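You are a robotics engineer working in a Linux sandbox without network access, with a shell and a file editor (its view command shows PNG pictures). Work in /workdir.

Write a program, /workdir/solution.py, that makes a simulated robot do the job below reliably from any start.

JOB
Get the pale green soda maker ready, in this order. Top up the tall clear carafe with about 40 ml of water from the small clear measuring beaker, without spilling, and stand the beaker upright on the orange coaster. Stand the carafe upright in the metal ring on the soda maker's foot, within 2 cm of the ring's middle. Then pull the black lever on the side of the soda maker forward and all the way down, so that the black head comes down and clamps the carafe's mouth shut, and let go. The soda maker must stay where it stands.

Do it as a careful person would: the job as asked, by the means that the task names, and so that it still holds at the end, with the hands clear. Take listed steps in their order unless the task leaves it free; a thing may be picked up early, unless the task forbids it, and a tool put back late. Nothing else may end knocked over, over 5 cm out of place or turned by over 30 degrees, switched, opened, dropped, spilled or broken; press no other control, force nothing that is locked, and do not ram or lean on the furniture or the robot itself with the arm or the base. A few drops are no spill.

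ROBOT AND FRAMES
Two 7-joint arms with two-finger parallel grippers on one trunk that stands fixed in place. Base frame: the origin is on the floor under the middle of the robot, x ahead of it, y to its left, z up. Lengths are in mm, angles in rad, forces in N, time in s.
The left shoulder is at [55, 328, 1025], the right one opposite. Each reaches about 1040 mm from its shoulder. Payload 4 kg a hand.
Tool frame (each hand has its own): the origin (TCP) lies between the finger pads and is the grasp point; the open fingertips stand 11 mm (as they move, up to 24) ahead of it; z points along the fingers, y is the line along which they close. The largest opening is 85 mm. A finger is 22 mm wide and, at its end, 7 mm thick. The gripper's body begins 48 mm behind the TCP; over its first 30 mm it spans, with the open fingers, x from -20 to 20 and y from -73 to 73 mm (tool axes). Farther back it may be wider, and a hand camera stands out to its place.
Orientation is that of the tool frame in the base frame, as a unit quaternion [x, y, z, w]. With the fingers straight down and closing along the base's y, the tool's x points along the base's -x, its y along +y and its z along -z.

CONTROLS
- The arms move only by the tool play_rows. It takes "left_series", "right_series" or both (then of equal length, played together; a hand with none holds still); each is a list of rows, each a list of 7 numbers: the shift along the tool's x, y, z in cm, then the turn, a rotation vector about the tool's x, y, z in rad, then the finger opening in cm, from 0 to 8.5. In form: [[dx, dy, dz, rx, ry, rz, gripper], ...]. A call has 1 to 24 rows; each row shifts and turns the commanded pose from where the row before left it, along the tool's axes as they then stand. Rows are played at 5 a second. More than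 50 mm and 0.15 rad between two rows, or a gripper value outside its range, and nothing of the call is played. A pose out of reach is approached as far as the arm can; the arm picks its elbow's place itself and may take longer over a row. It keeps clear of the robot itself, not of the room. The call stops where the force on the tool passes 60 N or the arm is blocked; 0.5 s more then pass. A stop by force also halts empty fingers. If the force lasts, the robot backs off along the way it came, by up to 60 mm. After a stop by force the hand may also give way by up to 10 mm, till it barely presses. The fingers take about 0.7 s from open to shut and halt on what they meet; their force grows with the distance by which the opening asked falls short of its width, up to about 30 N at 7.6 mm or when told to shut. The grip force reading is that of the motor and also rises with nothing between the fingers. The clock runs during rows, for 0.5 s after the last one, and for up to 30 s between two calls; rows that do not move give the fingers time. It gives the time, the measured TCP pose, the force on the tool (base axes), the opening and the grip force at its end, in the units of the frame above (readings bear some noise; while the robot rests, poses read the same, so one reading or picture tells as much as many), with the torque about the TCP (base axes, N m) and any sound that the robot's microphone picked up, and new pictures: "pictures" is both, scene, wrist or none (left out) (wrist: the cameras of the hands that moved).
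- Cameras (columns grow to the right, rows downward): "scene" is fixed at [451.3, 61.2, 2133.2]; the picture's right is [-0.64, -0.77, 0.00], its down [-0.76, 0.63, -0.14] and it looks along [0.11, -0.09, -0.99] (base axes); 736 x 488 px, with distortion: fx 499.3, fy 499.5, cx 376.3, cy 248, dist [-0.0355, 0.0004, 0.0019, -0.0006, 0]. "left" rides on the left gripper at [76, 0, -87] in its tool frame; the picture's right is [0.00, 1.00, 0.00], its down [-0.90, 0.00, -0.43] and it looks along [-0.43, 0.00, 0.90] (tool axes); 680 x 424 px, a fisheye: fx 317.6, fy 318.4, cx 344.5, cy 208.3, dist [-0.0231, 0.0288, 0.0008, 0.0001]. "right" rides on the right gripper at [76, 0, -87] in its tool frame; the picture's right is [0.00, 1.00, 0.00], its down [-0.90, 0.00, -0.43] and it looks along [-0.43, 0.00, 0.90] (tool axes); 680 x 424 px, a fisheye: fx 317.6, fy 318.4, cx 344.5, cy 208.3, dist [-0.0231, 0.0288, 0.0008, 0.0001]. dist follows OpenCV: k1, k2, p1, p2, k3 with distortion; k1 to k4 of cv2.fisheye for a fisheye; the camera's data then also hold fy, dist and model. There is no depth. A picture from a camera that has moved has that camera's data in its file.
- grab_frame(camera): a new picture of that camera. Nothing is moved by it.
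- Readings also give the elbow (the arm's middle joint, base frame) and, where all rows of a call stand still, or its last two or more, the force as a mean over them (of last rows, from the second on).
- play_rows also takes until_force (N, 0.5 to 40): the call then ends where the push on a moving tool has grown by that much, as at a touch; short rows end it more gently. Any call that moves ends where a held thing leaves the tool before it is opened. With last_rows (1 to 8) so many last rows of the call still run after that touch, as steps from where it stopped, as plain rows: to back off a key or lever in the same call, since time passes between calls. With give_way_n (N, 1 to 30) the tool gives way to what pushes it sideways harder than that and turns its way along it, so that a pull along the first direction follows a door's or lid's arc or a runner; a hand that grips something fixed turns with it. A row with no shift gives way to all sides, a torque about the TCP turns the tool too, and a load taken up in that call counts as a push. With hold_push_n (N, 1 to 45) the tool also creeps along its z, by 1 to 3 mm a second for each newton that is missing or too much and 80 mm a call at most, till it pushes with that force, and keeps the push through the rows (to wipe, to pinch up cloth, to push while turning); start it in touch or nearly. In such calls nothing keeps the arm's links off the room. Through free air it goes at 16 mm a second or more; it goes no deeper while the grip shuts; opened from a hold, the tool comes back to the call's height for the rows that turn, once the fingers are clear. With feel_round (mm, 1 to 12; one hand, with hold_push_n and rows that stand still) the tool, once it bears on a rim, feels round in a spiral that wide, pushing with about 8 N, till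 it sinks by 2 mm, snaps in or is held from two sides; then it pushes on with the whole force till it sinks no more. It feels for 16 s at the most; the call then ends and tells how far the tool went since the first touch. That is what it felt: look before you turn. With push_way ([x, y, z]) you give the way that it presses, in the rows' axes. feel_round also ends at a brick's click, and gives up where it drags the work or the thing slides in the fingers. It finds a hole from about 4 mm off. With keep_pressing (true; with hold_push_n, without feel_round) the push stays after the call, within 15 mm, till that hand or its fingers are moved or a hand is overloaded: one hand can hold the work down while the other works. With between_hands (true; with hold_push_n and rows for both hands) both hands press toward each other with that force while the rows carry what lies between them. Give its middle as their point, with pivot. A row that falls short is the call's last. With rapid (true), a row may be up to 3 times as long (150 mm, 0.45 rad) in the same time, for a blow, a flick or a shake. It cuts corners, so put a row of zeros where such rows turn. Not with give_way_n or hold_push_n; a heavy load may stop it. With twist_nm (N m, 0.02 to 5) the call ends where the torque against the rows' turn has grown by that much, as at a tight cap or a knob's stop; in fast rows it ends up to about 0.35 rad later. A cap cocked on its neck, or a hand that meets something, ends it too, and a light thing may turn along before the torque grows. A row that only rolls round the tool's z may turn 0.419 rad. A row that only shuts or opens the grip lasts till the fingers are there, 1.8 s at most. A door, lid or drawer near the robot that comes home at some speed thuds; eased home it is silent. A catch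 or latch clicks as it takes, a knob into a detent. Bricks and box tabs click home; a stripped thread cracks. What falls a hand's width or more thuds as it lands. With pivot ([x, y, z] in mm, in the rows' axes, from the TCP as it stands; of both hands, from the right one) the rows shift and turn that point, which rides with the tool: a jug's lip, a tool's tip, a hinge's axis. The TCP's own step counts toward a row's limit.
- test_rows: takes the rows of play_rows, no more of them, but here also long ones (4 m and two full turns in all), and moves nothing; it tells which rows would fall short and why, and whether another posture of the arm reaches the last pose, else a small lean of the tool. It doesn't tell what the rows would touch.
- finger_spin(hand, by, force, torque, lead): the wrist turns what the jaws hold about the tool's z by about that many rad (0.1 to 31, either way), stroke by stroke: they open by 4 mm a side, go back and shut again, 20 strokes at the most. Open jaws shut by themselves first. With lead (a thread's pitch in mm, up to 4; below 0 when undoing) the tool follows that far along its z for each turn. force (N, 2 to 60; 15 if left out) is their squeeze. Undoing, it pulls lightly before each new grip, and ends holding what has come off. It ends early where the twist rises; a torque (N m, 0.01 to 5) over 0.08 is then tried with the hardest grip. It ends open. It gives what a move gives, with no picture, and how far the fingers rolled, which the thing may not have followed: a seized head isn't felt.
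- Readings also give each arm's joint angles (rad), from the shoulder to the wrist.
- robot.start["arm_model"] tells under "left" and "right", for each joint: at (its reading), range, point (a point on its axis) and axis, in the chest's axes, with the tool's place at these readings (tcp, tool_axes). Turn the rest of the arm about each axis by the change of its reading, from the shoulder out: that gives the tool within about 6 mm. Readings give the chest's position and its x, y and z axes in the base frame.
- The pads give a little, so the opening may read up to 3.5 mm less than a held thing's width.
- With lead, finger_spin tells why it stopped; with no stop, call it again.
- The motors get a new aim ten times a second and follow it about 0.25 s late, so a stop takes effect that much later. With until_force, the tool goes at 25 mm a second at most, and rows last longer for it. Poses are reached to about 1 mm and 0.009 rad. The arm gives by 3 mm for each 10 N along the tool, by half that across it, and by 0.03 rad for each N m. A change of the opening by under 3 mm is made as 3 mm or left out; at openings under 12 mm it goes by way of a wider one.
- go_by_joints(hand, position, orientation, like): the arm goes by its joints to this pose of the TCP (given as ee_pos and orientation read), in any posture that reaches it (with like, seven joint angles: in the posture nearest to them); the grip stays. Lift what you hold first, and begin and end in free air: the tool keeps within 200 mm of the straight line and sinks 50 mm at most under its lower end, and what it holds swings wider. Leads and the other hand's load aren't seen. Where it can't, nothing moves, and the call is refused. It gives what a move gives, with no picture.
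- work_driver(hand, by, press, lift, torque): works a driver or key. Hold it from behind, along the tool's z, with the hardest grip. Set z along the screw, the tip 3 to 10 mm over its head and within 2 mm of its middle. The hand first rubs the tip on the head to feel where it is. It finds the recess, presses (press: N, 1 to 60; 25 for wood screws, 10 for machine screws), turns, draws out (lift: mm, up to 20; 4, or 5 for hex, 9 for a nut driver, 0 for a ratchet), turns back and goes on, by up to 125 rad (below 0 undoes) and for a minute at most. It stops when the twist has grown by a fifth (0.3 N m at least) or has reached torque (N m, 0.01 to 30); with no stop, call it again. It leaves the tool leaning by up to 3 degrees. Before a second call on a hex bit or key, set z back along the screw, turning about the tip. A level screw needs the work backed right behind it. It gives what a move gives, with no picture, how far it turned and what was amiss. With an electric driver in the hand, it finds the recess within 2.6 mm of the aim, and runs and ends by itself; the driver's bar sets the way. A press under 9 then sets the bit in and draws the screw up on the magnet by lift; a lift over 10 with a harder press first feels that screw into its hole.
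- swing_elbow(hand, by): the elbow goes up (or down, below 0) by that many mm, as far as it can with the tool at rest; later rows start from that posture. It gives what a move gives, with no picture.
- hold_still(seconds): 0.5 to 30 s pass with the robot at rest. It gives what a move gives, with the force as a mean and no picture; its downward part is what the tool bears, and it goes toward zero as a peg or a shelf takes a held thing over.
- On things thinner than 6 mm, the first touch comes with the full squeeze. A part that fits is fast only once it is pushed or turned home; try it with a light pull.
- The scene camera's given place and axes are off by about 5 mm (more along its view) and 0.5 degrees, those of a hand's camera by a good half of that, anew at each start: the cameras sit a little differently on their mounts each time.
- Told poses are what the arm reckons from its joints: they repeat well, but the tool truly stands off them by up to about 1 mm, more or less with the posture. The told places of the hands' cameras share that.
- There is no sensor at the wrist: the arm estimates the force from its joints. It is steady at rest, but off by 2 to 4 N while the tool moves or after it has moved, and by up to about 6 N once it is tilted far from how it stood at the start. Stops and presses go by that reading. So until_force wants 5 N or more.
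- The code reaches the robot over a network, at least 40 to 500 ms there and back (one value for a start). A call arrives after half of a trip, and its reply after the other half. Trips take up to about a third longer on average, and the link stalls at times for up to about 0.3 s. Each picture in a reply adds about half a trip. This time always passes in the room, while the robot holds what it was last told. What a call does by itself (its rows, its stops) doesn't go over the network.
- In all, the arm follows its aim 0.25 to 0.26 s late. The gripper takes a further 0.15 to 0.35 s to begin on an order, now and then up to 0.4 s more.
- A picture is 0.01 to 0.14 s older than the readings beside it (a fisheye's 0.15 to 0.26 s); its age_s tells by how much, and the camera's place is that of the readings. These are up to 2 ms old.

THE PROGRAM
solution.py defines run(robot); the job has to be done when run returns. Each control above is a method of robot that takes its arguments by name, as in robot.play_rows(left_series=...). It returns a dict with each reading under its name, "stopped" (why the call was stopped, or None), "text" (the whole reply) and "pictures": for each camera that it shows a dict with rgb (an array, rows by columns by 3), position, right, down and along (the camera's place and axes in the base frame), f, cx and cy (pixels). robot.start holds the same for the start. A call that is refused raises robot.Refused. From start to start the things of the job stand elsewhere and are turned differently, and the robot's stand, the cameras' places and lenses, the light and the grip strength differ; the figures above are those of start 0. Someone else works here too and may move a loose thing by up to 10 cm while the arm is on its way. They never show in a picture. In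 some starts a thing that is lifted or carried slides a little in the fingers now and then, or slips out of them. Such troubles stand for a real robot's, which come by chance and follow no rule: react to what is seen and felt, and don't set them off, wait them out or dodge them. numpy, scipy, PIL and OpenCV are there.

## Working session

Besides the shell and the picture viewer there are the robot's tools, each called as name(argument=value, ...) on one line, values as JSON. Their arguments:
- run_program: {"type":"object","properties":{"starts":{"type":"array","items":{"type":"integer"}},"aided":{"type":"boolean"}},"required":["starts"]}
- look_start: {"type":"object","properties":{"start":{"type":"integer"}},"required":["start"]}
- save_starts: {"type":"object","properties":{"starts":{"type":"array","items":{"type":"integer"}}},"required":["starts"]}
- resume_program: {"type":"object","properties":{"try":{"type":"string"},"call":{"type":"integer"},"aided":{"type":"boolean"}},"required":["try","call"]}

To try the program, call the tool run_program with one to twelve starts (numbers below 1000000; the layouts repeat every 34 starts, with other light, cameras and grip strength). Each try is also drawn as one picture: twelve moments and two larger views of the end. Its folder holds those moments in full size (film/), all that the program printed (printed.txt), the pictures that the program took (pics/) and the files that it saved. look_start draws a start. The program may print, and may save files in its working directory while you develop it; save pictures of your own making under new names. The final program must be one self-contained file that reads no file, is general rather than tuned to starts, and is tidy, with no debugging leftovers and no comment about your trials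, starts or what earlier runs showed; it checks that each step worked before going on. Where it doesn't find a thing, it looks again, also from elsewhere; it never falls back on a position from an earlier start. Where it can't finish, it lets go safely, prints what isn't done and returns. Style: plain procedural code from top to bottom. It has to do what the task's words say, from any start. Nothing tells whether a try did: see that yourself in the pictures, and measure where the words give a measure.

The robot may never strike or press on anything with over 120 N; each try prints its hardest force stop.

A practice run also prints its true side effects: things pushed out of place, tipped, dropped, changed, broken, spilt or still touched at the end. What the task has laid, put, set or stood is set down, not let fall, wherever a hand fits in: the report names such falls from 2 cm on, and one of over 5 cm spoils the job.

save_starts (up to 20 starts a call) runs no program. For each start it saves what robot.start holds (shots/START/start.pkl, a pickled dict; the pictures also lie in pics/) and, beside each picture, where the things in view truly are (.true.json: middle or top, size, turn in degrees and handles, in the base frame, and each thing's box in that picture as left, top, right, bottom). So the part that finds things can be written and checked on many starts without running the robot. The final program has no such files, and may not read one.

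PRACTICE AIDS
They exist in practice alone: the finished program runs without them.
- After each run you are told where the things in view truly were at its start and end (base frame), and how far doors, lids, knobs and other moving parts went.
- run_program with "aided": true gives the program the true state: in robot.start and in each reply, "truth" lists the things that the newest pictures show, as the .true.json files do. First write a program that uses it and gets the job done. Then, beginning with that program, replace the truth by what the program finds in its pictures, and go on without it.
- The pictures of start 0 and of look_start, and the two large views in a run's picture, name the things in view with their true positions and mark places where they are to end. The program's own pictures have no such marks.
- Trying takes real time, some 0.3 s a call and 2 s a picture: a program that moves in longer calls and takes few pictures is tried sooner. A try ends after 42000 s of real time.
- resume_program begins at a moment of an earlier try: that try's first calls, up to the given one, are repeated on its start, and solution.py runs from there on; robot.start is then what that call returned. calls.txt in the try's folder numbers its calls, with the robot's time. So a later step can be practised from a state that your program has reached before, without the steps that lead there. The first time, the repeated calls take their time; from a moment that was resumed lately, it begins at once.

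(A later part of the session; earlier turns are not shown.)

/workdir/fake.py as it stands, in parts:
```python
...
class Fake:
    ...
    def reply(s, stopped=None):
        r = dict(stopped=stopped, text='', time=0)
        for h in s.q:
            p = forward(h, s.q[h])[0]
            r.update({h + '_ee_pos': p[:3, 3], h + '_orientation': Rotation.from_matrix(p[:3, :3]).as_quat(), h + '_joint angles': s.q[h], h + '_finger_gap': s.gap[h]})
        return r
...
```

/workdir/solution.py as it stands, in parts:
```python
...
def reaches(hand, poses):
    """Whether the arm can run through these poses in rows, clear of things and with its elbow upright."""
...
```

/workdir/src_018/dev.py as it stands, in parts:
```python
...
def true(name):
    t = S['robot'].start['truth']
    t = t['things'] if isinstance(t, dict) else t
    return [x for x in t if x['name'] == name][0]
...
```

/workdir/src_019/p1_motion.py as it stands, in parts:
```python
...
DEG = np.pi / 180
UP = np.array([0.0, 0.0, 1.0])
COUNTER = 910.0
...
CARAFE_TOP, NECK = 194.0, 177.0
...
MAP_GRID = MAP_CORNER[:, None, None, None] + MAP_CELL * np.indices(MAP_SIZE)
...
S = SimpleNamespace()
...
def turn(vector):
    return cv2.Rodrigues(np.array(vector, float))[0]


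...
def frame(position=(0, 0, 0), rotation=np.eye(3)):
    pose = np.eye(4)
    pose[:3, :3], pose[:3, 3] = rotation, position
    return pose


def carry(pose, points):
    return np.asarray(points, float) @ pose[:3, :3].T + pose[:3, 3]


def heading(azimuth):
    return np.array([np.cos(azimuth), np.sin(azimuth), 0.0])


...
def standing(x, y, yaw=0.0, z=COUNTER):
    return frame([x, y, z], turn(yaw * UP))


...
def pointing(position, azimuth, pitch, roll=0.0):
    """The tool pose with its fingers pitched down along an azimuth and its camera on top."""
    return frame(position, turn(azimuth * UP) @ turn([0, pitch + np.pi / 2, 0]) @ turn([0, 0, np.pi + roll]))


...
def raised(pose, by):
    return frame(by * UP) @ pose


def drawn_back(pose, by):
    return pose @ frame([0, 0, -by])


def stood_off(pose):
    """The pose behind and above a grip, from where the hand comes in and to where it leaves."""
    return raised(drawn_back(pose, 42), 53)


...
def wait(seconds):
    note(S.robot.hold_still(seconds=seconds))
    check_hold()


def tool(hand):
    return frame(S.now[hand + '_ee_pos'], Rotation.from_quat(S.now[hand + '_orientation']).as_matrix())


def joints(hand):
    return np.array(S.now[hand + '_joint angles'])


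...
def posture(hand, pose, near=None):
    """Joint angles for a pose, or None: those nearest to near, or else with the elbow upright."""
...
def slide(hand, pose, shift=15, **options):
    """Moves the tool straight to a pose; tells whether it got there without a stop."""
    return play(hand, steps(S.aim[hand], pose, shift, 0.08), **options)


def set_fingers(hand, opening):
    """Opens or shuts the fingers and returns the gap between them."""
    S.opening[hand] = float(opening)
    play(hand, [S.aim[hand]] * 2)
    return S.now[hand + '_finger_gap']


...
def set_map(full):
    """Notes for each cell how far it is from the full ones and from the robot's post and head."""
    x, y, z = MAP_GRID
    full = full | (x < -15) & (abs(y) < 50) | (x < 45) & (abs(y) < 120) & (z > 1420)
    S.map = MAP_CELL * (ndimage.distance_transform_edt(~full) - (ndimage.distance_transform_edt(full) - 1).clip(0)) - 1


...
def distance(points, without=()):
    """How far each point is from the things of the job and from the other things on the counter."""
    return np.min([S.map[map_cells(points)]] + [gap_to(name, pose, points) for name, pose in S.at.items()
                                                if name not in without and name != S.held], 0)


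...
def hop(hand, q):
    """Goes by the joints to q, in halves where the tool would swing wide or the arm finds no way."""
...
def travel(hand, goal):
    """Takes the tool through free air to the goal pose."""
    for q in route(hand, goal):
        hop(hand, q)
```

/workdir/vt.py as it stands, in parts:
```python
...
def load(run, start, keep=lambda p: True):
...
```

```bash
cd /workdir
cat > rig_tail.py <<'EOF'


def true_things(reply):
    return {t['name']: t for t in reply.get('truth') or []}


def seen():
    for camera in ('left', 'scene', 'right'):
        t = true_things(S.robot.grab_frame(camera=camera)).get('soda carafe')
        if t:
            return np.array(t['centre'], float)
    return None


def state():
    return 't%.0f z%.0f gap %.1f f %.0f %s' % (S.now['time'], S.now['left_ee_pos'][2] - S.grip_z, S.now['left_finger_gap'],
                                          S.now['left_grasp_force'], (S.now['stopped'] or '')[:60])


def run(robot):
    S.robot, S.now, S.held, S.at = robot, dict(robot.start), None, {}
    S.aim = {hand: tool(hand) for hand in ('left', 'right')}
    S.opening = {'left': 85.0, 'right': 85.0}
    out = open('rig.txt', 'w', buffering=1)
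    T = true_things(robot.start)
    home, stand = np.array(T['soda carafe']['centre'], float), np.array(T['soda maker stand']['top'], float)
    b = T['small measuring beaker']
    S.at = {'maker': standing(*stand[:2]), 'carafe': standing(*home[:2]),
            'beaker': standing(*(np.array(b['centre']) + 19.5 * heading(b['yaw'] * DEG))[:2], b['yaw'] * DEG)}
    x, y, z = MAP_GRID
    set_map((x > stand[0] + 40) | (np.hypot(x - stand[0] + 185, y - stand[1] + 95) < 62) & (z < 1040)
            | (np.hypot(x - stand[0] + 140, y - stand[1] - 380) < 90) & (z < 965))
    def clear(way):
        points = home * [1, 1, 0] + [0, 0, 960] + np.linspace(0.4, 1, 5)[:, None] * 100 * heading(way)
        return min(distance(points, ['carafe']).min(), points[:, 0].min() - (stand[0] - 285) + 20)
    way = max(np.arange(0, 360, 10) * DEG, key=clear)
    print('clear', clear(way), way / DEG, file=out)
    az, place, events = -35 * DEG, home, []
    hop('left', posture('left', pointing([380, 320, 1200], 0, 60 * DEG)))
    S.grip_z = COUNTER + NECK
    def grip_at(p):
        return drawn_back(pointing([*p[:2], COUNTER + NECK], az, 8 * DEG), -DEPTH)
    travel('left', stood_off(grip_at(place)))
    for cycle in range(CYCLES):
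        grip, base = grip_at(place), grip_at(home)
        slide('left', stood_off(grip)); slide('left', grip, 8, until_force=8)
        set_fingers('left', OPEN); gap = S.now['left_finger_gap']
        print(cycle, 'shut', state(), file=out)
        def moved(pose):
            try:
                hop('left', posture('left', pose, joints('left')))
            except Trouble:
                pass
        lost = None
        for tag, move in (('25', lambda: slide('left', raised(grip, 25), 7)), ('wait', lambda: wait(0.5)),
                          ('46', lambda: slide('left', raised(grip, 46), 14)),
                          ('out', lambda: moved(frame(100 * heading(way)) @ raised(base, 58))),
                          ('back', lambda: moved(raised(base, 48))), ('down', lambda: slide('left', raised(base, 26), 10))):
            move(); print(cycle, tag, state(), file=out)
            if S.now['stopped'] or S.now['left_finger_gap'] < gap - 1.5:
                lost = tag + ' ' + state()
                break
        held_at = carry(tool('left'), [0, 0, -DEPTH])
        if not lost:
            slide('left', raised(base, -8), 5, until_force=7); print(cycle, 'touch', state(), file=out)
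        else:
            wait(1.5)
        set_fingers('left', 85)
        slide('left', stood_off(S.aim['left']), 20)
        place = seen()
        print(cycle, 'seen', place, file=out)
        upright = place is not None and abs(place[2] - 1007) < 3
        if lost or not upright:
            miss = None if place is None else np.round(turn(-az * UP) @ (place - held_at))[:2].tolist()
            print(cycle, lost, 'UPRIGHT' if upright else 'TIPPED', miss)
        if not upright:
            break
    print('cycles', cycle + 1, 'gap', gap)
EOF
cat > mkrig.sh <<'EOF'
#!/bin/bash
cd /workdir; (cat src/p1_motion.py; echo "DEPTH, OPEN, CYCLES = $1, $2, ${3:-5}"; cat rig_tail.py) > solution.py; python -c "compile(open('/workdir/solution.py').read(),'s','exec')"
EOF
chmod +x mkrig.sh; ./mkrig.sh 0 0 5; sed -n 1,200p fake.py | head -90
```

```text
"""Kinematic stand-in for the robot with maps from recorded surveys. fake.py RUN_START[:LAYOUT] ..."""
import vt, json, traceback, builtins
from vt import *
G = vars(vt)
def layout(n):
    T = {}
    for c in ('scene', 'left', 'right'):
        for t in json.load(open(f'/workdir/shots/{n}/pics/000_{c}.true.json'))['things']: T.setdefault(t['name'], t)
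    if 'soda maker stand' not in T:
        p = T['soda maker clamp lever']['pivot']; T['soda maker stand'] = dict(name='soda maker stand', top=[p[0] - 15, p[1] + 50, 926], yaw=-90)
    return {name: true_pose(T, name) for name in NAMES}
MAPS = {}
def mapped(run, start):
    if (run, start) not in MAPS:
        V = surveyed(run, start); map_counter(V); MAPS[run, start] = S.map.copy(), S.counter_places.copy(), S.front, dict(S.at)
    return MAPS[run, start]
class Fake:
    class Refused(Exception): pass
    def __init__(s, n):
        s.start = pickle.load(open(f'/workdir/shots/{n % 34}/start.pkl', 'rb'))
        s.q = {h: np.array(s.start[h + '_joint angles']) for h in ('left', 'right')}; s.gap = {'left': 85, 'right': 85}; s.hops = 0; s.notes = []; s.lever = 0; s.level = 38; s.path = []
    def reply(s, stopped=None):
        r = dict(stopped=stopped, text='', time=0)
        for h in s.q:
            p = forward(h, s.q[h])[0]
            r.update({h + '_ee_pos': p[:3, 3], h + '_orientation': Rotation.from_matrix(p[:3, :3]).as_quat(), h + '_joint angles': s.q[h], h + '_finger_gap': s.gap[h]})
        return r
    def go_by_joints(s, hand, position, like, orientation):
        for q in np.linspace(s.q[hand], like, 12): s.audit(hand, q)
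        s.q[hand] = np.array(like); s.hops += 1; return s.reply()
    def audit(s, hand, q):
        body = laden(S.held, S.in_hand) if hand == 'left' and S.held else hand_points(s.gap[hand])
        P = np.r_[carry(forward(hand, q)[0], body), arm_points(hand, q)[:18]]; D = true_gap(P, s.stand); D[:, -18:] -= 50
        k, j = np.unravel_index(D.argmin(), D.shape); d = D[k, j]
        what = '%s %s %s %s map%.0f' % (hand[0], 'arm' if j >= len(body) else np.round(body[j]).astype(int).tolist(), 'pitcher handle dish blender berries pasta die fridge cabinet'.split()[k], np.round(P[j] - [*s.stand, 0]).astype(int).tolist(), distance(P[j:j + 1])[0] - 50 * (j >= len(body)))
        s.path.append((d, what, [f.name for f in traceback.extract_stack() if f.name in G and f.name not in ('run', 'hop', 'play')]))
    def hold_still(s, seconds):
        return s.reply()
    def play_rows(s, left_series=None, right_series=None, until_force=None):
        h = 'left' if left_series else 'right'; p = forward(h, s.q[h])[0]
        if len(left_series or []) >= 20 and 'pour' in [f.name for f in traceback.extract_stack()]: s.level -= 21
        if h == 'right' and until_force == 13: s.lever = 85 * DEG; return s.reply('touch')
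        for row in (left_series or right_series)[:7 if until_force and S.held else 99]:
            assert np.linalg.norm(row[:3]) <= 5 and np.linalg.norm(row[3:6]) <= 0.15, row
            p = p @ frame(np.array(row[:3]) * 10, turn(row[3:6])); q = posture(h, p, s.q[h])
            if q is None: s.notes.append('SHORT ' + traceback.extract_stack()[-4].name); return s.reply('short')
            if abs(q - s.q[h]).max() > 0.3: s.notes.append('jump %.2f ' % abs(q - s.q[h]).max() + traceback.extract_stack()[-4].name)
            s.q[h] = q; s.gap[h] = max(row[6] * 10, 50 if h == 'left' else 13); s.audit(h, q)
        return s.reply('touch' if until_force and S.held else None)
def true_gap(P, stand):
    x, y, z = (P - [*stand, 0]).T
    def cyl(a, b, r, top): return np.hypot((np.hypot(x - a, y - b) - r).clip(0), (z - top).clip(0))
    def box(x0, x1, y0, y1, z0, z1): return np.linalg.norm([np.maximum(x0 - x, x - x1).clip(0), np.maximum(y0 - y, y - y1).clip(0), np.maximum(z0 - z, z - z1).clip(0)], axis=0)
    return np.array([cyl(-185, -110, 45, 1035), box(-191, -179, -70, -25, 940, 1028), cyl(-140, 380, 85, 962), cyl(55, -310, 85, 1295), cyl(-175, -310, 75, 950),
                   box(-52, 300, 277, 490, 0, 1197), box(-88, 0, 345, 415, 1000, 1070), box(-400, 400, -900, -455, 0, 3000), box(30, 400, -900, 900, 1425, 3000)])
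def attempt(run_, start, n=None, at=None):
    m, places, front, at0 = mapped(run_, start); r = Fake(start if n is None else n)
    at = at or (dict(at0) if n is None else layout(n)); dy = int(round((at['maker'][1, 3] - at0['maker'][1, 3]) / 10)); dx = int(round((at['maker'][0, 3] - at0['maker'][0, 3]) / 10))
    m = np.concatenate([m[:25], ndimage.shift(m, (dx, dy, 0), order=0, mode='nearest')[25:]]); r.stand = at['maker'][:2, 3].copy()
    def survey(attempt):
        if attempt: raise SystemExit
        for hand, eye, target in LOOKOUTS: travel(hand, looking(eye, target))
        S.at, S.map, S.counter_places, S.front, S.beaker_sightings = dict(at), m.copy(), places + [dx * 10, dy * 10, 0], front + dx * 10, []
    def check_grip(views):
        g = np.linalg.inv(S.in_hand); r.notes.append('%s az%.0f p%.0f' % (S.held[0], azimuth_of(g[:3, 0] + g[:3, 2]) / DEG, np.arcsin(-g[2, 2].clip(-1, 1)) / DEG))
    def printer(*a):
        if a[0].startswith('Looking'):
            r.notes.append('!!! %s @%s' % (a[1], '>'.join(f.name for f in traceback.extract_tb(sys.exc_info()[2])))); raise SystemExit
    G.update(survey=survey, check_grip=check_grip, print=printer, look=lambda *c: [None] * len(c), check_things=lambda w: [None] * 2, lever_angle=lambda v: r.lever,
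             water_level=lambda v: r.level, settled=lambda v, p, pose: pose, view_of=lambda *a: None)
    t = time.time()
    try: run(r)
    except SystemExit: pass
    G['view_of'] = view_of
    d = min(r.path)
    return '%.0fs %d hops, least %.0f %s %s: %s' % (time.time() - t, r.hops, d[0], d[1], '>'.join(d[2][:3]), ' | '.join(dict.fromkeys(r.notes)))
if __name__ == '__main__':
    for a in sys.argv[1:]:
        builtins.print(a, attempt(*map(int, a.replace(':', '_').split('_'))), flush=True)
```

run_program(starts=[68], aided=true)

```text
start 68: the program crashed; ended at 9 s after 1 calls; force stops 0; side effects: none; picture: runs/034_start68/film.png
truly, at the start (base frame, mm): small measuring beaker middle [492.0, 169.0, 945.0], turned -48.0 degrees; soda carafe middle [469.0, 42.0, 1007.0], turned -118.0 degrees; cork coaster middle [816.0, 136.0, 913.0], turned -27.0 degrees; soda maker stand top [705.0, -60.0, 926.0], turned -90.0 degrees; soda maker clamp lever middle [720.0, -114.0, 1268.0], turned to 0.1 degrees (shut 0.0, open 85.0); strawberry middle [500.0, -388.0, 929.0], turned -154.0 degrees; strawberry middle [531.0, -347.0, 929.0], turned 86.0 degrees; blue berry dish middle [530.0, -370.0, 921.0], turned 90.0 degrees; strawberry middle [554.0, -380.0, 930.0], turned -29.0 degrees; yellow pasta dish middle [565.0, 320.0, 936.0], turned 90.0 degrees; white milk pitcher middle [520.0, -150.0, 972.0], turned -90.0 degrees; pasta die ring middle [639.0, 320.0, 1035.0], turned to 60.0 degrees (shut 0.0, open 60.0); pasta maker start button middle [651.0, 275.0, 1123.0], slid to -0.0 (shut 0.0, open 3.0); blender speed dial middle [667.0, -370.0, 995.0], turned to 0.0 degrees (shut 0.0, open 120.0); blender jug middle [760.0, -395.0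, 1163.0], turned -90.0 degrees; blender drive middle [760.0, -370.0, 1056.0], turned to 0.0 degrees (shut 0.0, open 180.0)
truly, at the end (base frame, mm): small measuring beaker middle [492.0, 169.0, 945.0], turned -48.0 degrees; soda carafe middle [469.0, 42.0, 1007.0], turned -118.0 degrees; cork coaster middle [816.0, 136.0, 913.0], turned -27.0 degrees; soda maker stand top [705.0, -60.0, 926.0], turned -90.0 degrees; soda maker clamp lever middle [720.0, -114.0, 1268.0], turned to 0.1 degrees (shut 0.0, open 85.0); strawberry middle [500.0, -388.0, 929.0], turned -154.0 degrees; strawberry middle [531.0, -347.0, 929.0], turned 86.0 degrees; blue berry dish middle [530.0, -370.0, 921.0], turned 90.0 degrees; strawberry middle [554.0, -380.0, 930.0], turned -29.0 degrees; white milk pitcher middle [520.0, -150.0, 972.0], turned -90.0 degrees; pasta maker start button middle [651.0, 275.0, 1123.0], slid to -0.0 (shut 0.0, open 3.0); pasta die ring middle [639.0, 320.0, 1035.0], turned to 60.0 degrees (shut 0.0, open 60.0); blender speed dial middle [667.0, -370.0, 995.0], turned to 0.0 degrees (shut 0.0, open 120.0); yellow pasta dish middle [565.0, 320.0, 936.0], turned 90.0 degrees; blender jug middle [760.0, -395.0, 1163.0], turned -90.0 degrees; blender drive middle [760.0, -370.0, 1056.0], turned to 0.0 degrees (shut 0.0, open 180.0)
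truly, parts that move: soda maker clamp lever turns from 0 (shut) to 85 (open) degrees: 0.1 at the start, 0.1 to 0.1 on the way, 0.1 at the end; pasta die ring turns from 0 (shut) to 60 (open) degrees: 60 at the start, 60 to 60 on the way, 60 at the end; pasta maker start button slides from 0 (shut) to 3 (open) mm: -0 at the start, -0 to -0 on the way, -0 at the end; blender speed dial turns from 0 (shut) to 120 (open) degrees: 0 at the start, 0 to 0 on the way, 0 at the end; blender drive turns from 0 (shut) to 180 (open) degrees: 0 at the start, 0 to 0 on the way, 0 at the end
Traceback (most recent call last):
  File "solution.py", line 454, in run
    travel('left', stood_off(grip_at(place)))
    ~~~~~~^^^^^^^^^^^^^^^^^^^^^^^^^^^^^^^^^^^
  File "solution.py", line 409, in travel
    for q in route(hand, goal):
             ~~~~~^^^^^^^^^^^^
  File "solution.py", line 362, in route
    raise Trouble('a pose is out of reach')
<run_path>.Trouble: a pose is out of reach
```

```bash
cd /workdir && export OMP_NUM_THREADS=1 OPENBLAS_NUM_THREADS=1 && python - <<'EOF'
s=open('rig_tail.py').read()
s=s.replace("""    travel('left', stood_off(grip_at(place)))
""","""    for az in np.array([-35, -50, -65, -20, -80, -95]) * DEG:
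        g = grip_at(home)
        if reaches('left', [stood_off(g), g, raised(g, 46), frame(100 * heading(way)) @ raised(g, 58)]):
            break
    print('az', az / DEG, file=out)
    travel('left', stood_off(grip_at(place)))
""")
s=s.replace("""    way = max(np.arange(0, 360, 10) * DEG, key=clear)""","""    way = max(np.arange(-120, 60, 10) * DEG, key=clear)""")
open('rig_tail.py','w').write(s)
EOF
./mkrig.sh 0 0 5
cat > t_rig.py <<'EOF'
import sys, pickle, json, numpy as np, os
from scipy.spatial.transform import Rotation
src=open('/workdir/solution.py').read(); os.chdir('/tmp')
for n in map(int,sys.argv[1:]):
    G={}; exec(compile(src,'s','exec'),G)
    T={}
    for c in ('scene','left','right'):
        for t in json.load(open(f'/workdir/shots/{n%34}/pics/000_{c}.true.json'))['things']: T.setdefault(t['name'],t)
    class R:
        class Refused(Exception): pass
        start=dict(pickle.load(open(f'/workdir/shots/{n%34}/start.pkl','rb')),truth=list(T.values()))
        q=np.array(start['left_joint angles']); gap=85
        def reply(s):
            p=G['forward']('left',s.q)[0]
            return {'stopped':None,'time':0,'left_ee_pos':p[:3,3],'left_orientation':Rotation.from_matrix(p[:3,:3]).as_quat(),'left_joint angles':s.q,'left_finger_gap':s.gap,'left_grasp_force':0,'truth':list(T.values())}
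        def go_by_joints(s,hand,position,like,orientation): s.q=np.array(like); return s.reply()
        def hold_still(s,seconds): return s.reply()
        def grab_frame(s,camera): return s.reply()
        def play_rows(s,left_series,until_force=None):
            p=G['forward']('left',s.q)[0]
            for row in left_series:
                p=p@G['frame'](np.array(row[:3])*10,G['turn'](row[3:6])); s.q=G['posture']('left',p,s.q); s.gap=max(55,row[6]*10)
            return s.reply()
    try: G['run'](R())
    except Exception as e: print('ERR',repr(e))
    print(n,open('rig.txt').read().split('\n')[:2])
EOF
python t_rig.py 12 18 37 42 44 51 56 62 68
```

```text
cycles 5 gap 55
12 ['clear 106.73598673751923 20.0', 'az -50.0']
cycles 5 gap 55
18 ['clear 85.71503927403865 0.0', 'az -65.0']
cycles 5 gap 55
37 ['clear 55.903970204362984 20.0', 'az -35.0']
cycles 5 gap 55
42 ['clear 96.45690495485023 50.0', 'az -35.0']
cycles 5 gap 55
44 ['clear 97.23702595667213 29.999999999999996', 'az -50.0']
cycles 5 gap 55
51 ['clear 93.80681313322415 -50.0', 'az -50.0']
cycles 5 gap 55
56 ['clear 98.71150438746156 -50.0', 'az -50.0']
cycles 5 gap 55
62 ['clear 92.487141714952 -10.0', 'az -50.0']
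cycles 5 gap 55
68 ['clear 91.80839791042528 -10.0', 'az -65.0']
```

run_program(starts=[42,44,51,56,62,68], aided=true)

```text
start 42: the program ran to its end; ended at 126 s after 67 calls; force stops 0; side effects: none; picture: runs/035_start42/film.png
truly, at the start (base frame, mm): small measuring beaker middle [612.0, 217.0, 945.0], turned -170.0 degrees; soda carafe middle [624.0, 51.0, 1007.0], turned 143.0 degrees; cork coaster middle [830.0, 161.0, 913.0], turned -76.0 degrees; soda maker stand top [805.0, -10.0, 926.0], turned -90.0 degrees; soda maker clamp lever middle [820.0, -64.0, 1268.0], turned to 0.1 degrees (shut 0.0, open 85.0); strawberry middle [600.0, -338.0, 929.0], turned -154.0 degrees; strawberry middle [631.0, -297.0, 929.0], turned 86.0 degrees; blue berry dish middle [630.0, -320.0, 921.0], turned 90.0 degrees; strawberry middle [654.0, -330.0, 930.0], turned -29.0 degrees; yellow pasta dish middle [665.0, 370.0, 936.0], turned 90.0 degrees; white milk pitcher middle [620.0, -100.0, 972.0], turned -90.0 degrees; pasta maker start button middle [751.0, 325.0, 1123.0], slid to -0.0 (shut 0.0, open 3.0); pasta die ring middle [739.0, 370.0, 1035.0], turned to 60.0 degrees (shut 0.0, open 60.0); blender speed dial middle [767.0, -320.0, 995.0], turned to 0.0 degrees (shut 0.0, open 120.0)
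truly, at the end (base frame, mm): small measuring beaker middle [612.0, 217.0, 945.0], turned -170.0 degrees; soda carafe middle [626.0, 50.0, 1007.0], turned 145.0 degrees; cork coaster middle [830.0, 161.0, 913.0], turned -76.0 degrees; soda maker stand top [805.0, -10.0, 926.0], turned -90.0 degrees; soda maker clamp lever middle [820.0, -64.0, 1268.0], turned to 0.1 degrees (shut 0.0, open 85.0); soda maker head middle [805.0, -10.0, 1182.0], slid to 0.2 (shut 0.0, open 53.0); white milk pitcher middle [620.0, -100.0, 972.0], turned -90.0 degrees; soda maker gas button middle [830.0, -10.0, 1274.0], slid to -0.0 (shut 0.0, open 8.0); pasta maker start button middle [751.0, 325.0, 1123.0], slid to -0.0 (shut 0.0, open 3.0); strawberry middle [600.0, -338.0, 929.0], turned -154.0 degrees; soda maker middle [850.0, -10.0, 1086.0], turned -90.0 degrees; strawberry middle [631.0, -297.0, 929.0], turned 86.0 degrees; blue berry dish middle [630.0, -320.0, 921.0], turned 90.0 degrees; strawberry middle [654.0, -330.0, 930.0], turned -29.0 degrees; pasta die ring middle [739.0, 370.0, 1035.0], turned to 60.0 degrees (shut 0.0, open 60.0); yellow pasta dish middle [665.0, 370.0, 936.0], turned 90.0 degrees
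truly, parts that move: soda maker clamp lever turns from 0 (shut) to 85 (open) degrees: 0.1 at the start, 0.1 to 0.1 on the way, 0.1 at the end; pasta maker start button slides from 0 (shut) to 3 (open) mm: -0 at the start, -0 to -0 on the way, -0 at the end; pasta die ring turns from 0 (shut) to 60 (open) degrees: 60 at the start, 60 to 60 on the way, 60 at the end; blender speed dial turns from 0 (shut) to 120 (open) degrees: 0 at the start, 0 to 0 on the way, 0 at the end; soda maker head slides from 0 (shut) to 53 (open) mm: 0.2 at the start, 0.2 to 0.2 on the way, 0.2 at the end; soda maker gas button slides from 0 (shut) to 8 (open) mm: -0 at the start, -0 to -0 on the way, -0 at the end; pasta maker lid turns from 0 (shut) to 98 (open) degrees: -0 at the start, -0 to -0 on the way, -0 at the end
cycles 5 gap 52.6

start 44: the program ran to its end; ended at 122 s after 68 calls; force stops 0; side effects: none; picture: runs/035_start44/film.png
truly, at the start (base frame, mm): small measuring beaker middle [641.0, 226.0, 945.0], turned 174.0 degrees; soda carafe middle [542.0, 55.0, 1007.0], turned 44.0 degrees; cork coaster middle [837.0, 125.0, 913.0], turned 179.0 degrees; soda maker stand top [755.0, -10.0, 926.0], turned -90.0 degrees; soda maker clamp lever middle [770.0, -64.0, 1268.0], turned to 0.1 degrees (shut 0.0, open 85.0); strawberry middle [550.0, -338.0, 929.0], turned -154.0 degrees; strawberry middle [581.0, -297.0, 929.0], turned 86.0 degrees; blue berry dish middle [580.0, -320.0, 921.0], turned 90.0 degrees; strawberry middle [604.0, -330.0, 930.0], turned -29.0 degrees; yellow pasta dish middle [615.0, 370.0, 936.0], turned 90.0 degrees; pasta maker start button middle [701.0, 325.0, 1123.0], slid to -0.0 (shut 0.0, open 3.0); pasta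 die ring middle [689.0, 370.0, 1035.0], turned to 60.0 degrees (shut 0.0, open 60.0); white milk pitcher middle [570.0, -100.0, 972.0], turned -90.0 degrees; blender speed dial middle [717.0, -320.0, 995.0], turned to 0.0 degrees (shut 0.0, open 120.0); blender jug middle [810.0, -345.0, 1163.0], turned -90.0 degrees; blender drive middle [810.0, -320.0, 1056.0], turned to 0.0 degrees (shut 0.0, open 180.0)
truly, at the end (base frame, mm): small measuring beaker middle [641.0, 226.0, 945.0], turned 174.0 degrees; soda carafe middle [543.0, 56.0, 1007.0], turned 49.0 degrees; cork coaster middle [837.0, 125.0, 913.0], turned 179.0 degrees; soda maker stand top [755.0, -10.0, 926.0], turned -90.0 degrees; soda maker clamp lever middle [770.0, -64.0, 1268.0], turned to 0.1 degrees (shut 0.0, open 85.0); soda maker head middle [755.0, -10.0, 1182.0], slid to 0.2 (shut 0.0, open 53.0); strawberry middle [550.0, -338.0, 929.0], turned -154.0 degrees; white milk pitcher middle [570.0, -100.0, 972.0], turned -90.0 degrees; strawberry middle [581.0, -297.0, 929.0], turned 86.0 degrees; blue berry dish middle [580.0, -320.0, 921.0], turned 90.0 degrees; pasta maker start button middle [701.0, 325.0, 1123.0], slid to -0.0 (shut 0.0, open 3.0); strawberry middle [604.0, -330.0, 930.0], turned -29.0 degrees; soda maker gas button middle [780.0, -10.0, 1274.0], slid to -0.0 (shut 0.0, open 8.0); soda maker middle [800.0, -10.0, 1086.0], turned -90.0 degrees; pasta die ring middle [689.0, 370.0, 1035.0], turned to 60.0 degrees (shut 0.0, open 60.0); blender speed dial middle [717.0, -320.0, 995.0], turned to 0.0 degrees (shut 0.0, open 120.0)
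truly, parts that move: soda maker clamp lever turns from 0 (shut) to 85 (open) degrees: 0.1 at the start, 0.1 to 0.1 on the way, 0.1 at the end; pasta maker start button slides from 0 (shut) to 3 (open) mm: -0 at the start, -0 to -0 on the way, -0 at the end; pasta die ring turns from 0 (shut) to 60 (open) degrees: 60 at the start, 60 to 60 on the way, 60 at the end; blender speed dial turns from 0 (shut) to 120 (open) degrees: 0 at the start, 0 to 0 on the way, 0 at the end; blender drive turns from 0 (shut) to 180 (open) degrees: 0 at the start, 0 to 0 on the way, 0 at the end; pasta maker lid turns from 0 (shut) to 98 (open) degrees: -0 at the start, -0 to -0 on the way, -0 at the end; soda maker head slides from 0 (shut) to 53 (open) mm: 0.2 at the start, 0.2 to 0.2 on the way, 0.2 at the end; soda maker gas button slides from 0 (shut) to 8 (open) mm: -0 at the start, -0 to -0 on the way, -0 at the end
cycles 5 gap 55.3

start 51: the program ran to its end; ended at 55 s after 27 calls; force stops 0; side effects: soda carafe tipped; spilled 61 ml or g; soda carafe was dropped, not set down; something was spilt; soda carafe was let fall 8 cm into its place; picture: runs/035_start51/film.png
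truly, at the start (base frame, mm): small measuring beaker middle [590.0, 220.0, 945.0], turned 180.0 degrees; soda carafe middle [537.0, 125.0, 1007.0], turned 125.0 degrees; cork coaster middle [758.0, 135.0, 913.0], turned -88.0 degrees; soda maker stand top [755.0, -10.0, 926.0], turned -90.0 degrees; soda maker clamp lever middle [770.0, -64.0, 1268.0], turned to 0.1 degrees (shut 0.0, open 85.0); strawberry middle [550.0, -338.0, 929.0], turned -154.0 degrees; strawberry middle [581.0, -297.0, 929.0], turned 86.0 degrees; blue berry dish middle [580.0, -320.0, 921.0], turned 90.0 degrees; strawberry middle [604.0, -330.0, 930.0], turned -29.0 degrees; yellow pasta dish middle [615.0, 370.0, 936.0], turned 90.0 degrees; pasta maker start button middle [701.0, 325.0, 1123.0], slid to -0.0 (shut 0.0, open 3.0); pasta die ring middle [689.0, 370.0, 1035.0], turned to 60.0 degrees (shut 0.0, open 60.0); white milk pitcher middle [570.0, -100.0, 972.0], turned -90.0 degrees; blender speed dial middle [717.0, -320.0, 995.0], turned to 0.0 degrees (shut 0.0, open 120.0); blender jug middle [810.0, -345.0, 1163.0], turned -90.0 degrees
truly, at the end (base frame, mm): small measuring beaker middle [590.0, 220.0, 945.0], turned 180.0 degrees; soda carafe middle [704.0, 26.0, 971.0], turned 99.0 degrees; cork coaster middle [758.0, 135.0, 913.0], turned -88.0 degrees; soda maker clamp lever middle [770.0, -64.0, 1268.0], turned to 0.2 degrees (shut 0.0, open 85.0); soda maker head middle [755.0, -10.0, 1182.0], slid to 0.3 (shut 0.0, open 53.0); soda maker gas button middle [780.0, -10.0, 1274.0], slid to -0.0 (shut 0.0, open 8.0); strawberry middle [550.0, -338.0, 929.0], turned -154.0 degrees; pasta maker start button middle [701.0, 325.0, 1123.0], slid to -0.0 (shut 0.0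, open 3.0); strawberry middle [581.0, -297.0, 929.0], turned 86.0 degrees; blue berry dish middle [580.0, -320.0, 921.0], turned 90.0 degrees; soda maker middle [800.0, -10.0, 1086.0], turned -90.0 degrees; strawberry middle [604.0, -330.0, 930.0], turned -29.0 degrees; white milk pitcher middle [570.0, -100.0, 972.0], turned -90.0 degrees; pasta die ring middle [689.0, 370.0, 1035.0], turned to 60.0 degrees (shut 0.0, open 60.0); blender speed dial middle [717.0, -320.0, 995.0], turned to 0.0 degrees (shut 0.0, open 120.0); yellow pasta dish middle [615.0, 370.0, 936.0], turned 90.0 degrees
truly, parts that move: soda maker clamp lever turns from 0 (shut) to 85 (open) degrees: 0.1 at the start, 0.1 to 0.2 on the way, 0.2 at the end; pasta maker start button slides from 0 (shut) to 3 (open) mm: -0 at the start, -0 to -0 on the way, -0 at the end; pasta die ring turns from 0 (shut) to 60 (open) degrees: 60 at the start, 60 to 60 on the way, 60 at the end; blender speed dial turns from 0 (shut) to 120 (open) degrees: 0 at the start, 0 to 0 on the way, 0 at the end; pasta maker lid turns from 0 (shut) to 98 (open) degrees: -0 at the start, -0 to -0 on the way, -0 at the end; soda maker head slides from 0 (shut) to 53 (open) mm: 0.2 at the start, 0.2 to 0.3 on the way, 0.3 at the end; soda maker gas button slides from 0 (shut) to 8 (open) mm: -0 at the start, -0 to -0 on the way, -0 at the end
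1 out t49 z60 gap 14.5 f 2 stopped (left hand): the held thing left the tool; the comma TIPPED [84.0, 65.0]
cycles 2 gap 54.4

start 56: the program ran to its end; ended at 56 s after 27 calls; force stops 0; side effects: soda carafe tipped; spilled 179 ml or g; soda carafe was dropped, not set down; something was spilt; soda carafe was let fall 11 cm into its place; picture: runs/035_start56/film.png
truly, at the start (base frame, mm): small measuring beaker middle [590.0, 220.0, 945.0], turned 180.0 degrees; soda carafe middle [523.0, 127.0, 1007.0], turned -34.0 degrees; cork coaster middle [832.0, 174.0, 913.0], turned 47.0 degrees; soda maker stand top [755.0, -10.0, 926.0], turned -90.0 degrees; soda maker clamp lever middle [770.0, -64.0, 1268.0], turned to 0.1 degrees (shut 0.0, open 85.0); strawberry middle [550.0, -338.0, 929.0], turned -154.0 degrees; strawberry middle [581.0, -297.0, 929.0], turned 86.0 degrees; blue berry dish middle [580.0, -320.0, 921.0], turned 90.0 degrees; strawberry middle [604.0, -330.0, 930.0], turned -29.0 degrees; yellow pasta dish middle [615.0, 370.0, 936.0], turned 90.0 degrees; pasta maker start button middle [701.0, 325.0, 1123.0], slid to -0.0 (shut 0.0, open 3.0); pasta die ring middle [689.0, 370.0, 1035.0], turned to 60.0 degrees (shut 0.0, open 60.0); white milk pitcher middle [570.0, -100.0, 972.0], turned -90.0 degrees; blender speed dial middle [717.0, -320.0, 995.0], turned to 0.0 degrees (shut 0.0, open 120.0); blender jug middle [810.0, -345.0, 1163.0], turned -90.0 degrees; blender drive middle [810.0, -320.0, 1056.0], turned to 0.0 degrees (shut 0.0, open 180.0)
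truly, at the end (base frame, mm): small measuring beaker middle [586.0, 241.0, 945.0], turned -137.0 degrees; soda carafe middle [637.0, 201.0, 948.0], turned -46.0 degrees; cork coaster middle [832.0, 174.0, 913.0], turned 47.0 degrees; soda maker stand top [755.0, -10.0, 926.0], turned -90.0 degrees; soda maker clamp lever middle [770.0, -64.0, 1268.0], turned to 0.1 degrees (shut 0.0, open 85.0); soda maker head middle [755.0, -10.0, 1182.0], slid to 0.2 (shut 0.0, open 53.0); soda maker gas button middle [780.0, -10.0, 1274.0], slid to -0.0 (shut 0.0, open 8.0); strawberry middle [550.0, -338.0, 929.0], turned -154.0 degrees; pasta maker start button middle [701.0, 325.0, 1123.0], slid to -0.0 (shut 0.0, open 3.0); strawberry middle [581.0, -297.0, 929.0], turned 86.0 degrees; blue berry dish middle [580.0, -320.0, 921.0], turned 90.0 degrees; strawberry middle [604.0, -330.0, 930.0], turned -29.0 degrees; white milk pitcher middle [570.0, -100.0, 972.0], turned -90.0 degrees; soda maker middle [800.0, -10.0, 1086.0], turned -90.0 degrees; pasta die ring middle [689.0, 370.0, 1035.0], turned to 60.0 degrees (shut 0.0, open 60.0); blender speed dial middle [717.0, -320.0, 995.0], turned to 0.0 degrees (shut 0.0, open 120.0)
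truly, parts that move: soda maker clamp lever turns from 0 (shut) to 85 (open) degrees: 0.1 at the start, 0.1 to 0.1 on the way, 0.1 at the end; pasta maker start button slides from 0 (shut) to 3 (open) mm: -0 at the start, -0 to -0 on the way, -0 at the end; pasta die ring turns from 0 (shut) to 60 (open) degrees: 60 at the start, 60 to 60 on the way, 60 at the end; blender speed dial turns from 0 (shut) to 120 (open) degrees: 0 at the start, 0 to 0 on the way, 0 at the end; blender drive turns from 0 (shut) to 180 (open) degrees: 0 at the start, 0 to 0 on the way, 0 at the end; pasta maker lid turns from 0 (shut) to 98 (open) degrees: -0 at the start, -0 to -0 on the way, -0 at the end; soda maker head slides from 0 (shut) to 53 (open) mm: 0.2 at the start, 0.2 to 0.2 on the way, 0.2 at the end; soda maker gas button slides from 0 (shut) to 8 (open) mm: -0 at the start, -0 to -0 on the way, -0 at the end
1 out t50 z58 gap 37.0 f 2 stopped (left hand): the held thing left the tool; the comma TIPPED [-64.0, 132.0]
cycles 2 gap 56.1

start 62: the program ran to its end; ended at 84 s after 41 calls; force stops 0; side effects: soda carafe tipped; spilled 165 ml or g; soda carafe was dropped, not set down; something was spilt; soda carafe was let fall 10 cm into its place; picture: runs/035_start62/film.png
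truly, at the start (base frame, mm): small measuring beaker middle [601.0, 114.0, 945.0], turned 73.0 degrees; soda carafe middle [511.0, -20.0, 1007.0], turned 83.0 degrees; cork coaster middle [810.0, 33.0, 913.0], turned 86.0 degrees; soda maker stand top [755.0, -110.0, 926.0], turned -90.0 degrees; soda maker clamp lever middle [770.0, -164.0, 1268.0], turned to 0.1 degrees (shut 0.0, open 85.0); white milk pitcher middle [570.0, -200.0, 972.0], turned -90.0 degrees; strawberry middle [550.0, -438.0, 929.0], turned -154.0 degrees; strawberry middle [581.0, -397.0, 929.0], turned 86.0 degrees; blue berry dish middle [580.0, -420.0, 921.0], turned 90.0 degrees; yellow pasta dish middle [615.0, 270.0, 936.0], turned 90.0 degrees; strawberry middle [604.0, -430.0, 930.0], turned -29.0 degrees; pasta die ring middle [689.0, 270.0, 1035.0], turned to 60.0 degrees (shut 0.0, open 60.0); pasta maker start button middle [701.0, 225.0, 1123.0], slid to -0.0 (shut 0.0, open 3.0); blender speed dial middle [717.0, -420.0, 995.0], turned to 0.0 degrees (shut 0.0, open 120.0); flour crock middle [610.0, 610.0, 965.0], turned -90.0 degrees; soda maker head middle [755.0, -110.0, 1182.0], slid to 0.2 (shut 0.0, open 53.0)
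truly, at the end (base frame, mm): small measuring beaker middle [602.0, 118.0, 945.0], turned 71.0 degrees; soda carafe middle [654.0, 29.0, 949.0], turned -98.0 degrees; cork coaster middle [810.0, 33.0, 913.0], turned 86.0 degrees; soda maker stand top [755.0, -110.0, 926.0], turned -90.0 degrees; soda maker clamp lever middle [770.0, -164.0, 1268.0], turned to 0.1 degrees (shut 0.0, open 85.0); white milk pitcher middle [570.0, -200.0, 972.0], turned -90.0 degrees; strawberry middle [550.0, -438.0, 929.0], turned -154.0 degrees; strawberry middle [581.0, -397.0, 929.0], turned 86.0 degrees; soda maker head middle [755.0, -110.0, 1182.0], slid to 0.2 (shut 0.0, open 53.0); blue berry dish middle [580.0, -420.0, 921.0], turned 90.0 degrees; pasta maker start button middle [701.0, 225.0, 1123.0], slid to -0.0 (shut 0.0, open 3.0); strawberry middle [604.0, -430.0, 930.0], turned -29.0 degrees; soda maker gas button middle [780.0, -110.0, 1274.0], slid to -0.0 (shut 0.0, open 8.0); pasta die ring middle [689.0, 270.0, 1035.0], turned to 60.0 degrees (shut 0.0, open 60.0); blender speed dial middle [717.0, -420.0, 995.0], turned to 0.0 degrees (shut 0.0, open 120.0); soda maker middle [800.0, -110.0, 1086.0], turned -90.0 degrees
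truly, parts that move: soda maker clamp lever turns from 0 (shut) to 85 (open) degrees: 0.1 at the start, 0.1 to 0.1 on the way, 0.1 at the end; pasta die ring turns from 0 (shut) to 60 (open) degrees: 60 at the start, 60 to 60 on the way, 60 at the end; pasta maker start button slides from 0 (shut) to 3 (open) mm: -0 at the start, -0 to -0 on the way, -0 at the end; blender speed dial turns from 0 (shut) to 120 (open) degrees: 0 at the start, 0 to 0 on the way, 0 at the end; soda maker head slides from 0 (shut) to 53 (open) mm: 0.2 at the start, 0.2 to 0.2 on the way, 0.2 at the end; pasta maker lid turns from 0 (shut) to 98 (open) degrees: -0 at the start, -0 to -0 on the way, -0 at the end; soda maker gas button slides from 0 (shut) to 8 (open) mm: -0 at the start, -0 to -0 on the way, -0 at the end
2 back t78 z48 gap 53.1 f 21  TIPPED [55.0, 141.0]
cycles 3 gap 54.8

start 68: the program ran to its end; ended at 112 s after 67 calls; force stops 0; side effects: soda carafe tipped; spilled 180 ml or g; soda carafe was dropped, not set down; something was spilt; soda carafe was let fall 10 cm into its place; picture: runs/035_start68/film.png
truly, at the start (base frame, mm): small measuring beaker middle [492.0, 169.0, 945.0], turned -48.0 degrees; soda carafe middle [469.0, 42.0, 1007.0], turned -118.0 degrees; cork coaster middle [816.0, 136.0, 913.0], turned -27.0 degrees; soda maker stand top [705.0, -60.0, 926.0], turned -90.0 degrees; soda maker clamp lever middle [720.0, -114.0, 1268.0], turned to 0.1 degrees (shut 0.0, open 85.0); strawberry middle [500.0, -388.0, 929.0], turned -154.0 degrees; strawberry middle [531.0, -347.0, 929.0], turned 86.0 degrees; blue berry dish middle [530.0, -370.0, 921.0], turned 90.0 degrees; strawberry middle [554.0, -380.0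, 930.0], turned -29.0 degrees; yellow pasta dish middle [565.0, 320.0, 936.0], turned 90.0 degrees; white milk pitcher middle [520.0, -150.0, 972.0], turned -90.0 degrees; pasta die ring middle [639.0, 320.0, 1035.0], turned to 60.0 degrees (shut 0.0, open 60.0); pasta maker start button middle [651.0, 275.0, 1123.0], slid to -0.0 (shut 0.0, open 3.0); blender speed dial middle [667.0, -370.0, 995.0], turned to 0.0 degrees (shut 0.0, open 120.0); blender jug middle [760.0, -395.0, 1163.0], turned -90.0 degrees; blender drive middle [760.0, -370.0, 1056.0], turned to 0.0 degrees (shut 0.0, open 180.0)
truly, at the end (base frame, mm): small measuring beaker middle [492.0, 169.0, 945.0], turned -48.0 degrees; soda carafe middle [594.0, -73.0, 948.0], turned -159.0 degrees; cork coaster middle [816.0, 136.0, 913.0], turned -27.0 degrees; soda maker stand top [705.0, -60.0, 926.0], turned -90.0 degrees; soda maker clamp lever middle [720.0, -114.0, 1268.0], turned to 0.1 degrees (shut 0.0, open 85.0); soda maker head middle [705.0, -60.0, 1182.0], slid to 0.2 (shut 0.0, open 53.0); soda maker gas button middle [730.0, -60.0, 1274.0], slid to -0.0 (shut 0.0, open 8.0); strawberry middle [500.0, -388.0, 929.0], turned -154.0 degrees; pasta maker start button middle [651.0, 275.0, 1123.0], slid to -0.0 (shut 0.0, open 3.0); strawberry middle [531.0, -347.0, 929.0], turned 86.0 degrees; blue berry dish middle [530.0, -370.0, 921.0], turned 90.0 degrees; strawberry middle [554.0, -380.0, 930.0], turned -29.0 degrees; white milk pitcher middle [520.0, -150.0, 972.0], turned -90.0 degrees; soda maker middle [750.0, -60.0, 1086.0], turned -90.0 degrees; pasta die ring middle [639.0, 320.0, 1035.0], turned to 60.0 degrees (shut 0.0, open 60.0); blender speed dial middle [667.0, -370.0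, 995.0], turned to 0.0 degrees (shut 0.0, open 120.0)
truly, parts that move: soda maker clamp lever turns from 0 (shut) to 85 (open) degrees: 0.1 at the start, 0.1 to 0.1 on the way, 0.1 at the end; pasta die ring turns from 0 (shut) to 60 (open) degrees: 60 at the start, 60 to 60 on the way, 60 at the end; pasta maker start button slides from 0 (shut) to 3 (open) mm: -0 at the start, -0 to -0 on the way, -0 at the end; blender speed dial turns from 0 (shut) to 120 (open) degrees: 0 at the start, 0 to 0 on the way, 0 at the end; blender drive turns from 0 (shut) to 180 (open) degrees: 0 at the start, 0 to 0 on the way, 0 at the end; pasta maker lid turns from 0 (shut) to 98 (open) degrees: -0 at the start, -0 to -0 on the way, -0 at the end; soda maker head slides from 0 (shut) to 53 (open) mm: 0.2 at the start, 0.2 to 0.2 on the way, 0.2 at the end; soda maker gas button slides from 0 (shut) to 8 (open) mm: -0 at the start, -0 to -0 on the way, -0 at the end
3 down t89 z31 gap 36.4 f 0 stopped in row 3 (left hand): the held thing left the tool;  UPRIGHT [2.0, -0.0]
4 out t107 z58 gap 29.1 f 2 stopped (left hand): the held thing left the tool; the comma TIPPED [106.0, -7.0]
cycles 5 gap 56.8
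```

```bash
cd /workdir && export OMP_NUM_THREADS=1 OPENBLAS_NUM_THREADS=1; cat runs/035_start62/rig.txt | tail -12; python - <<'EOF'
s=open('rig_tail.py').read()
s=s.replace("""        set_fingers('left', OPEN); gap = S.now['left_finger_gap']
""","""        gap = set_fingers('left', 0)
        if OPEN:
            print(cycle, 'hard', state(), file=out)
            gap = set_fingers('left', gap - OPEN)
""")
open('rig_tail.py','w').write(s)
EOF
./mkrig.sh 10 3 6; python t_rig.py 37 51 56 62 68 18 | grep -v cycles
```

```text
1 out t53 z58 gap 55.7 f 25 
1 back t55 z48 gap 55.7 f 24 
1 down t57 z26 gap 55.7 f 25 
1 touch t59 z2 gap 53.9 f 24 stopped in row 7 (left hand): the force on the tool changed 
1 seen [ 511.  -19. 1007.]
2 shut t70 z0 gap 54.8 f 25 
2 25 t72 z25 gap 54.8 f 25 
2 wait t73 z25 gap 54.8 f 24 
2 46 t74 z47 gap 54.8 f 24 
2 out t76 z58 gap 54.8 f 25 
2 back t78 z48 gap 53.1 f 21 
2 seen [654.  29. 949.]
37 ['clear 55.903970204362984 20.0', 'az -35.0']
51 ['clear 93.80681313322415 -50.0', 'az -50.0']
56 ['clear 98.71150438746156 -50.0', 'az -50.0']
62 ['clear 92.487141714952 -10.0', 'az -35.0']
68 ['clear 91.80839791042528 -10.0', 'az -65.0']
18 ['clear 85.71503927403865 0.0', 'az -65.0']
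```

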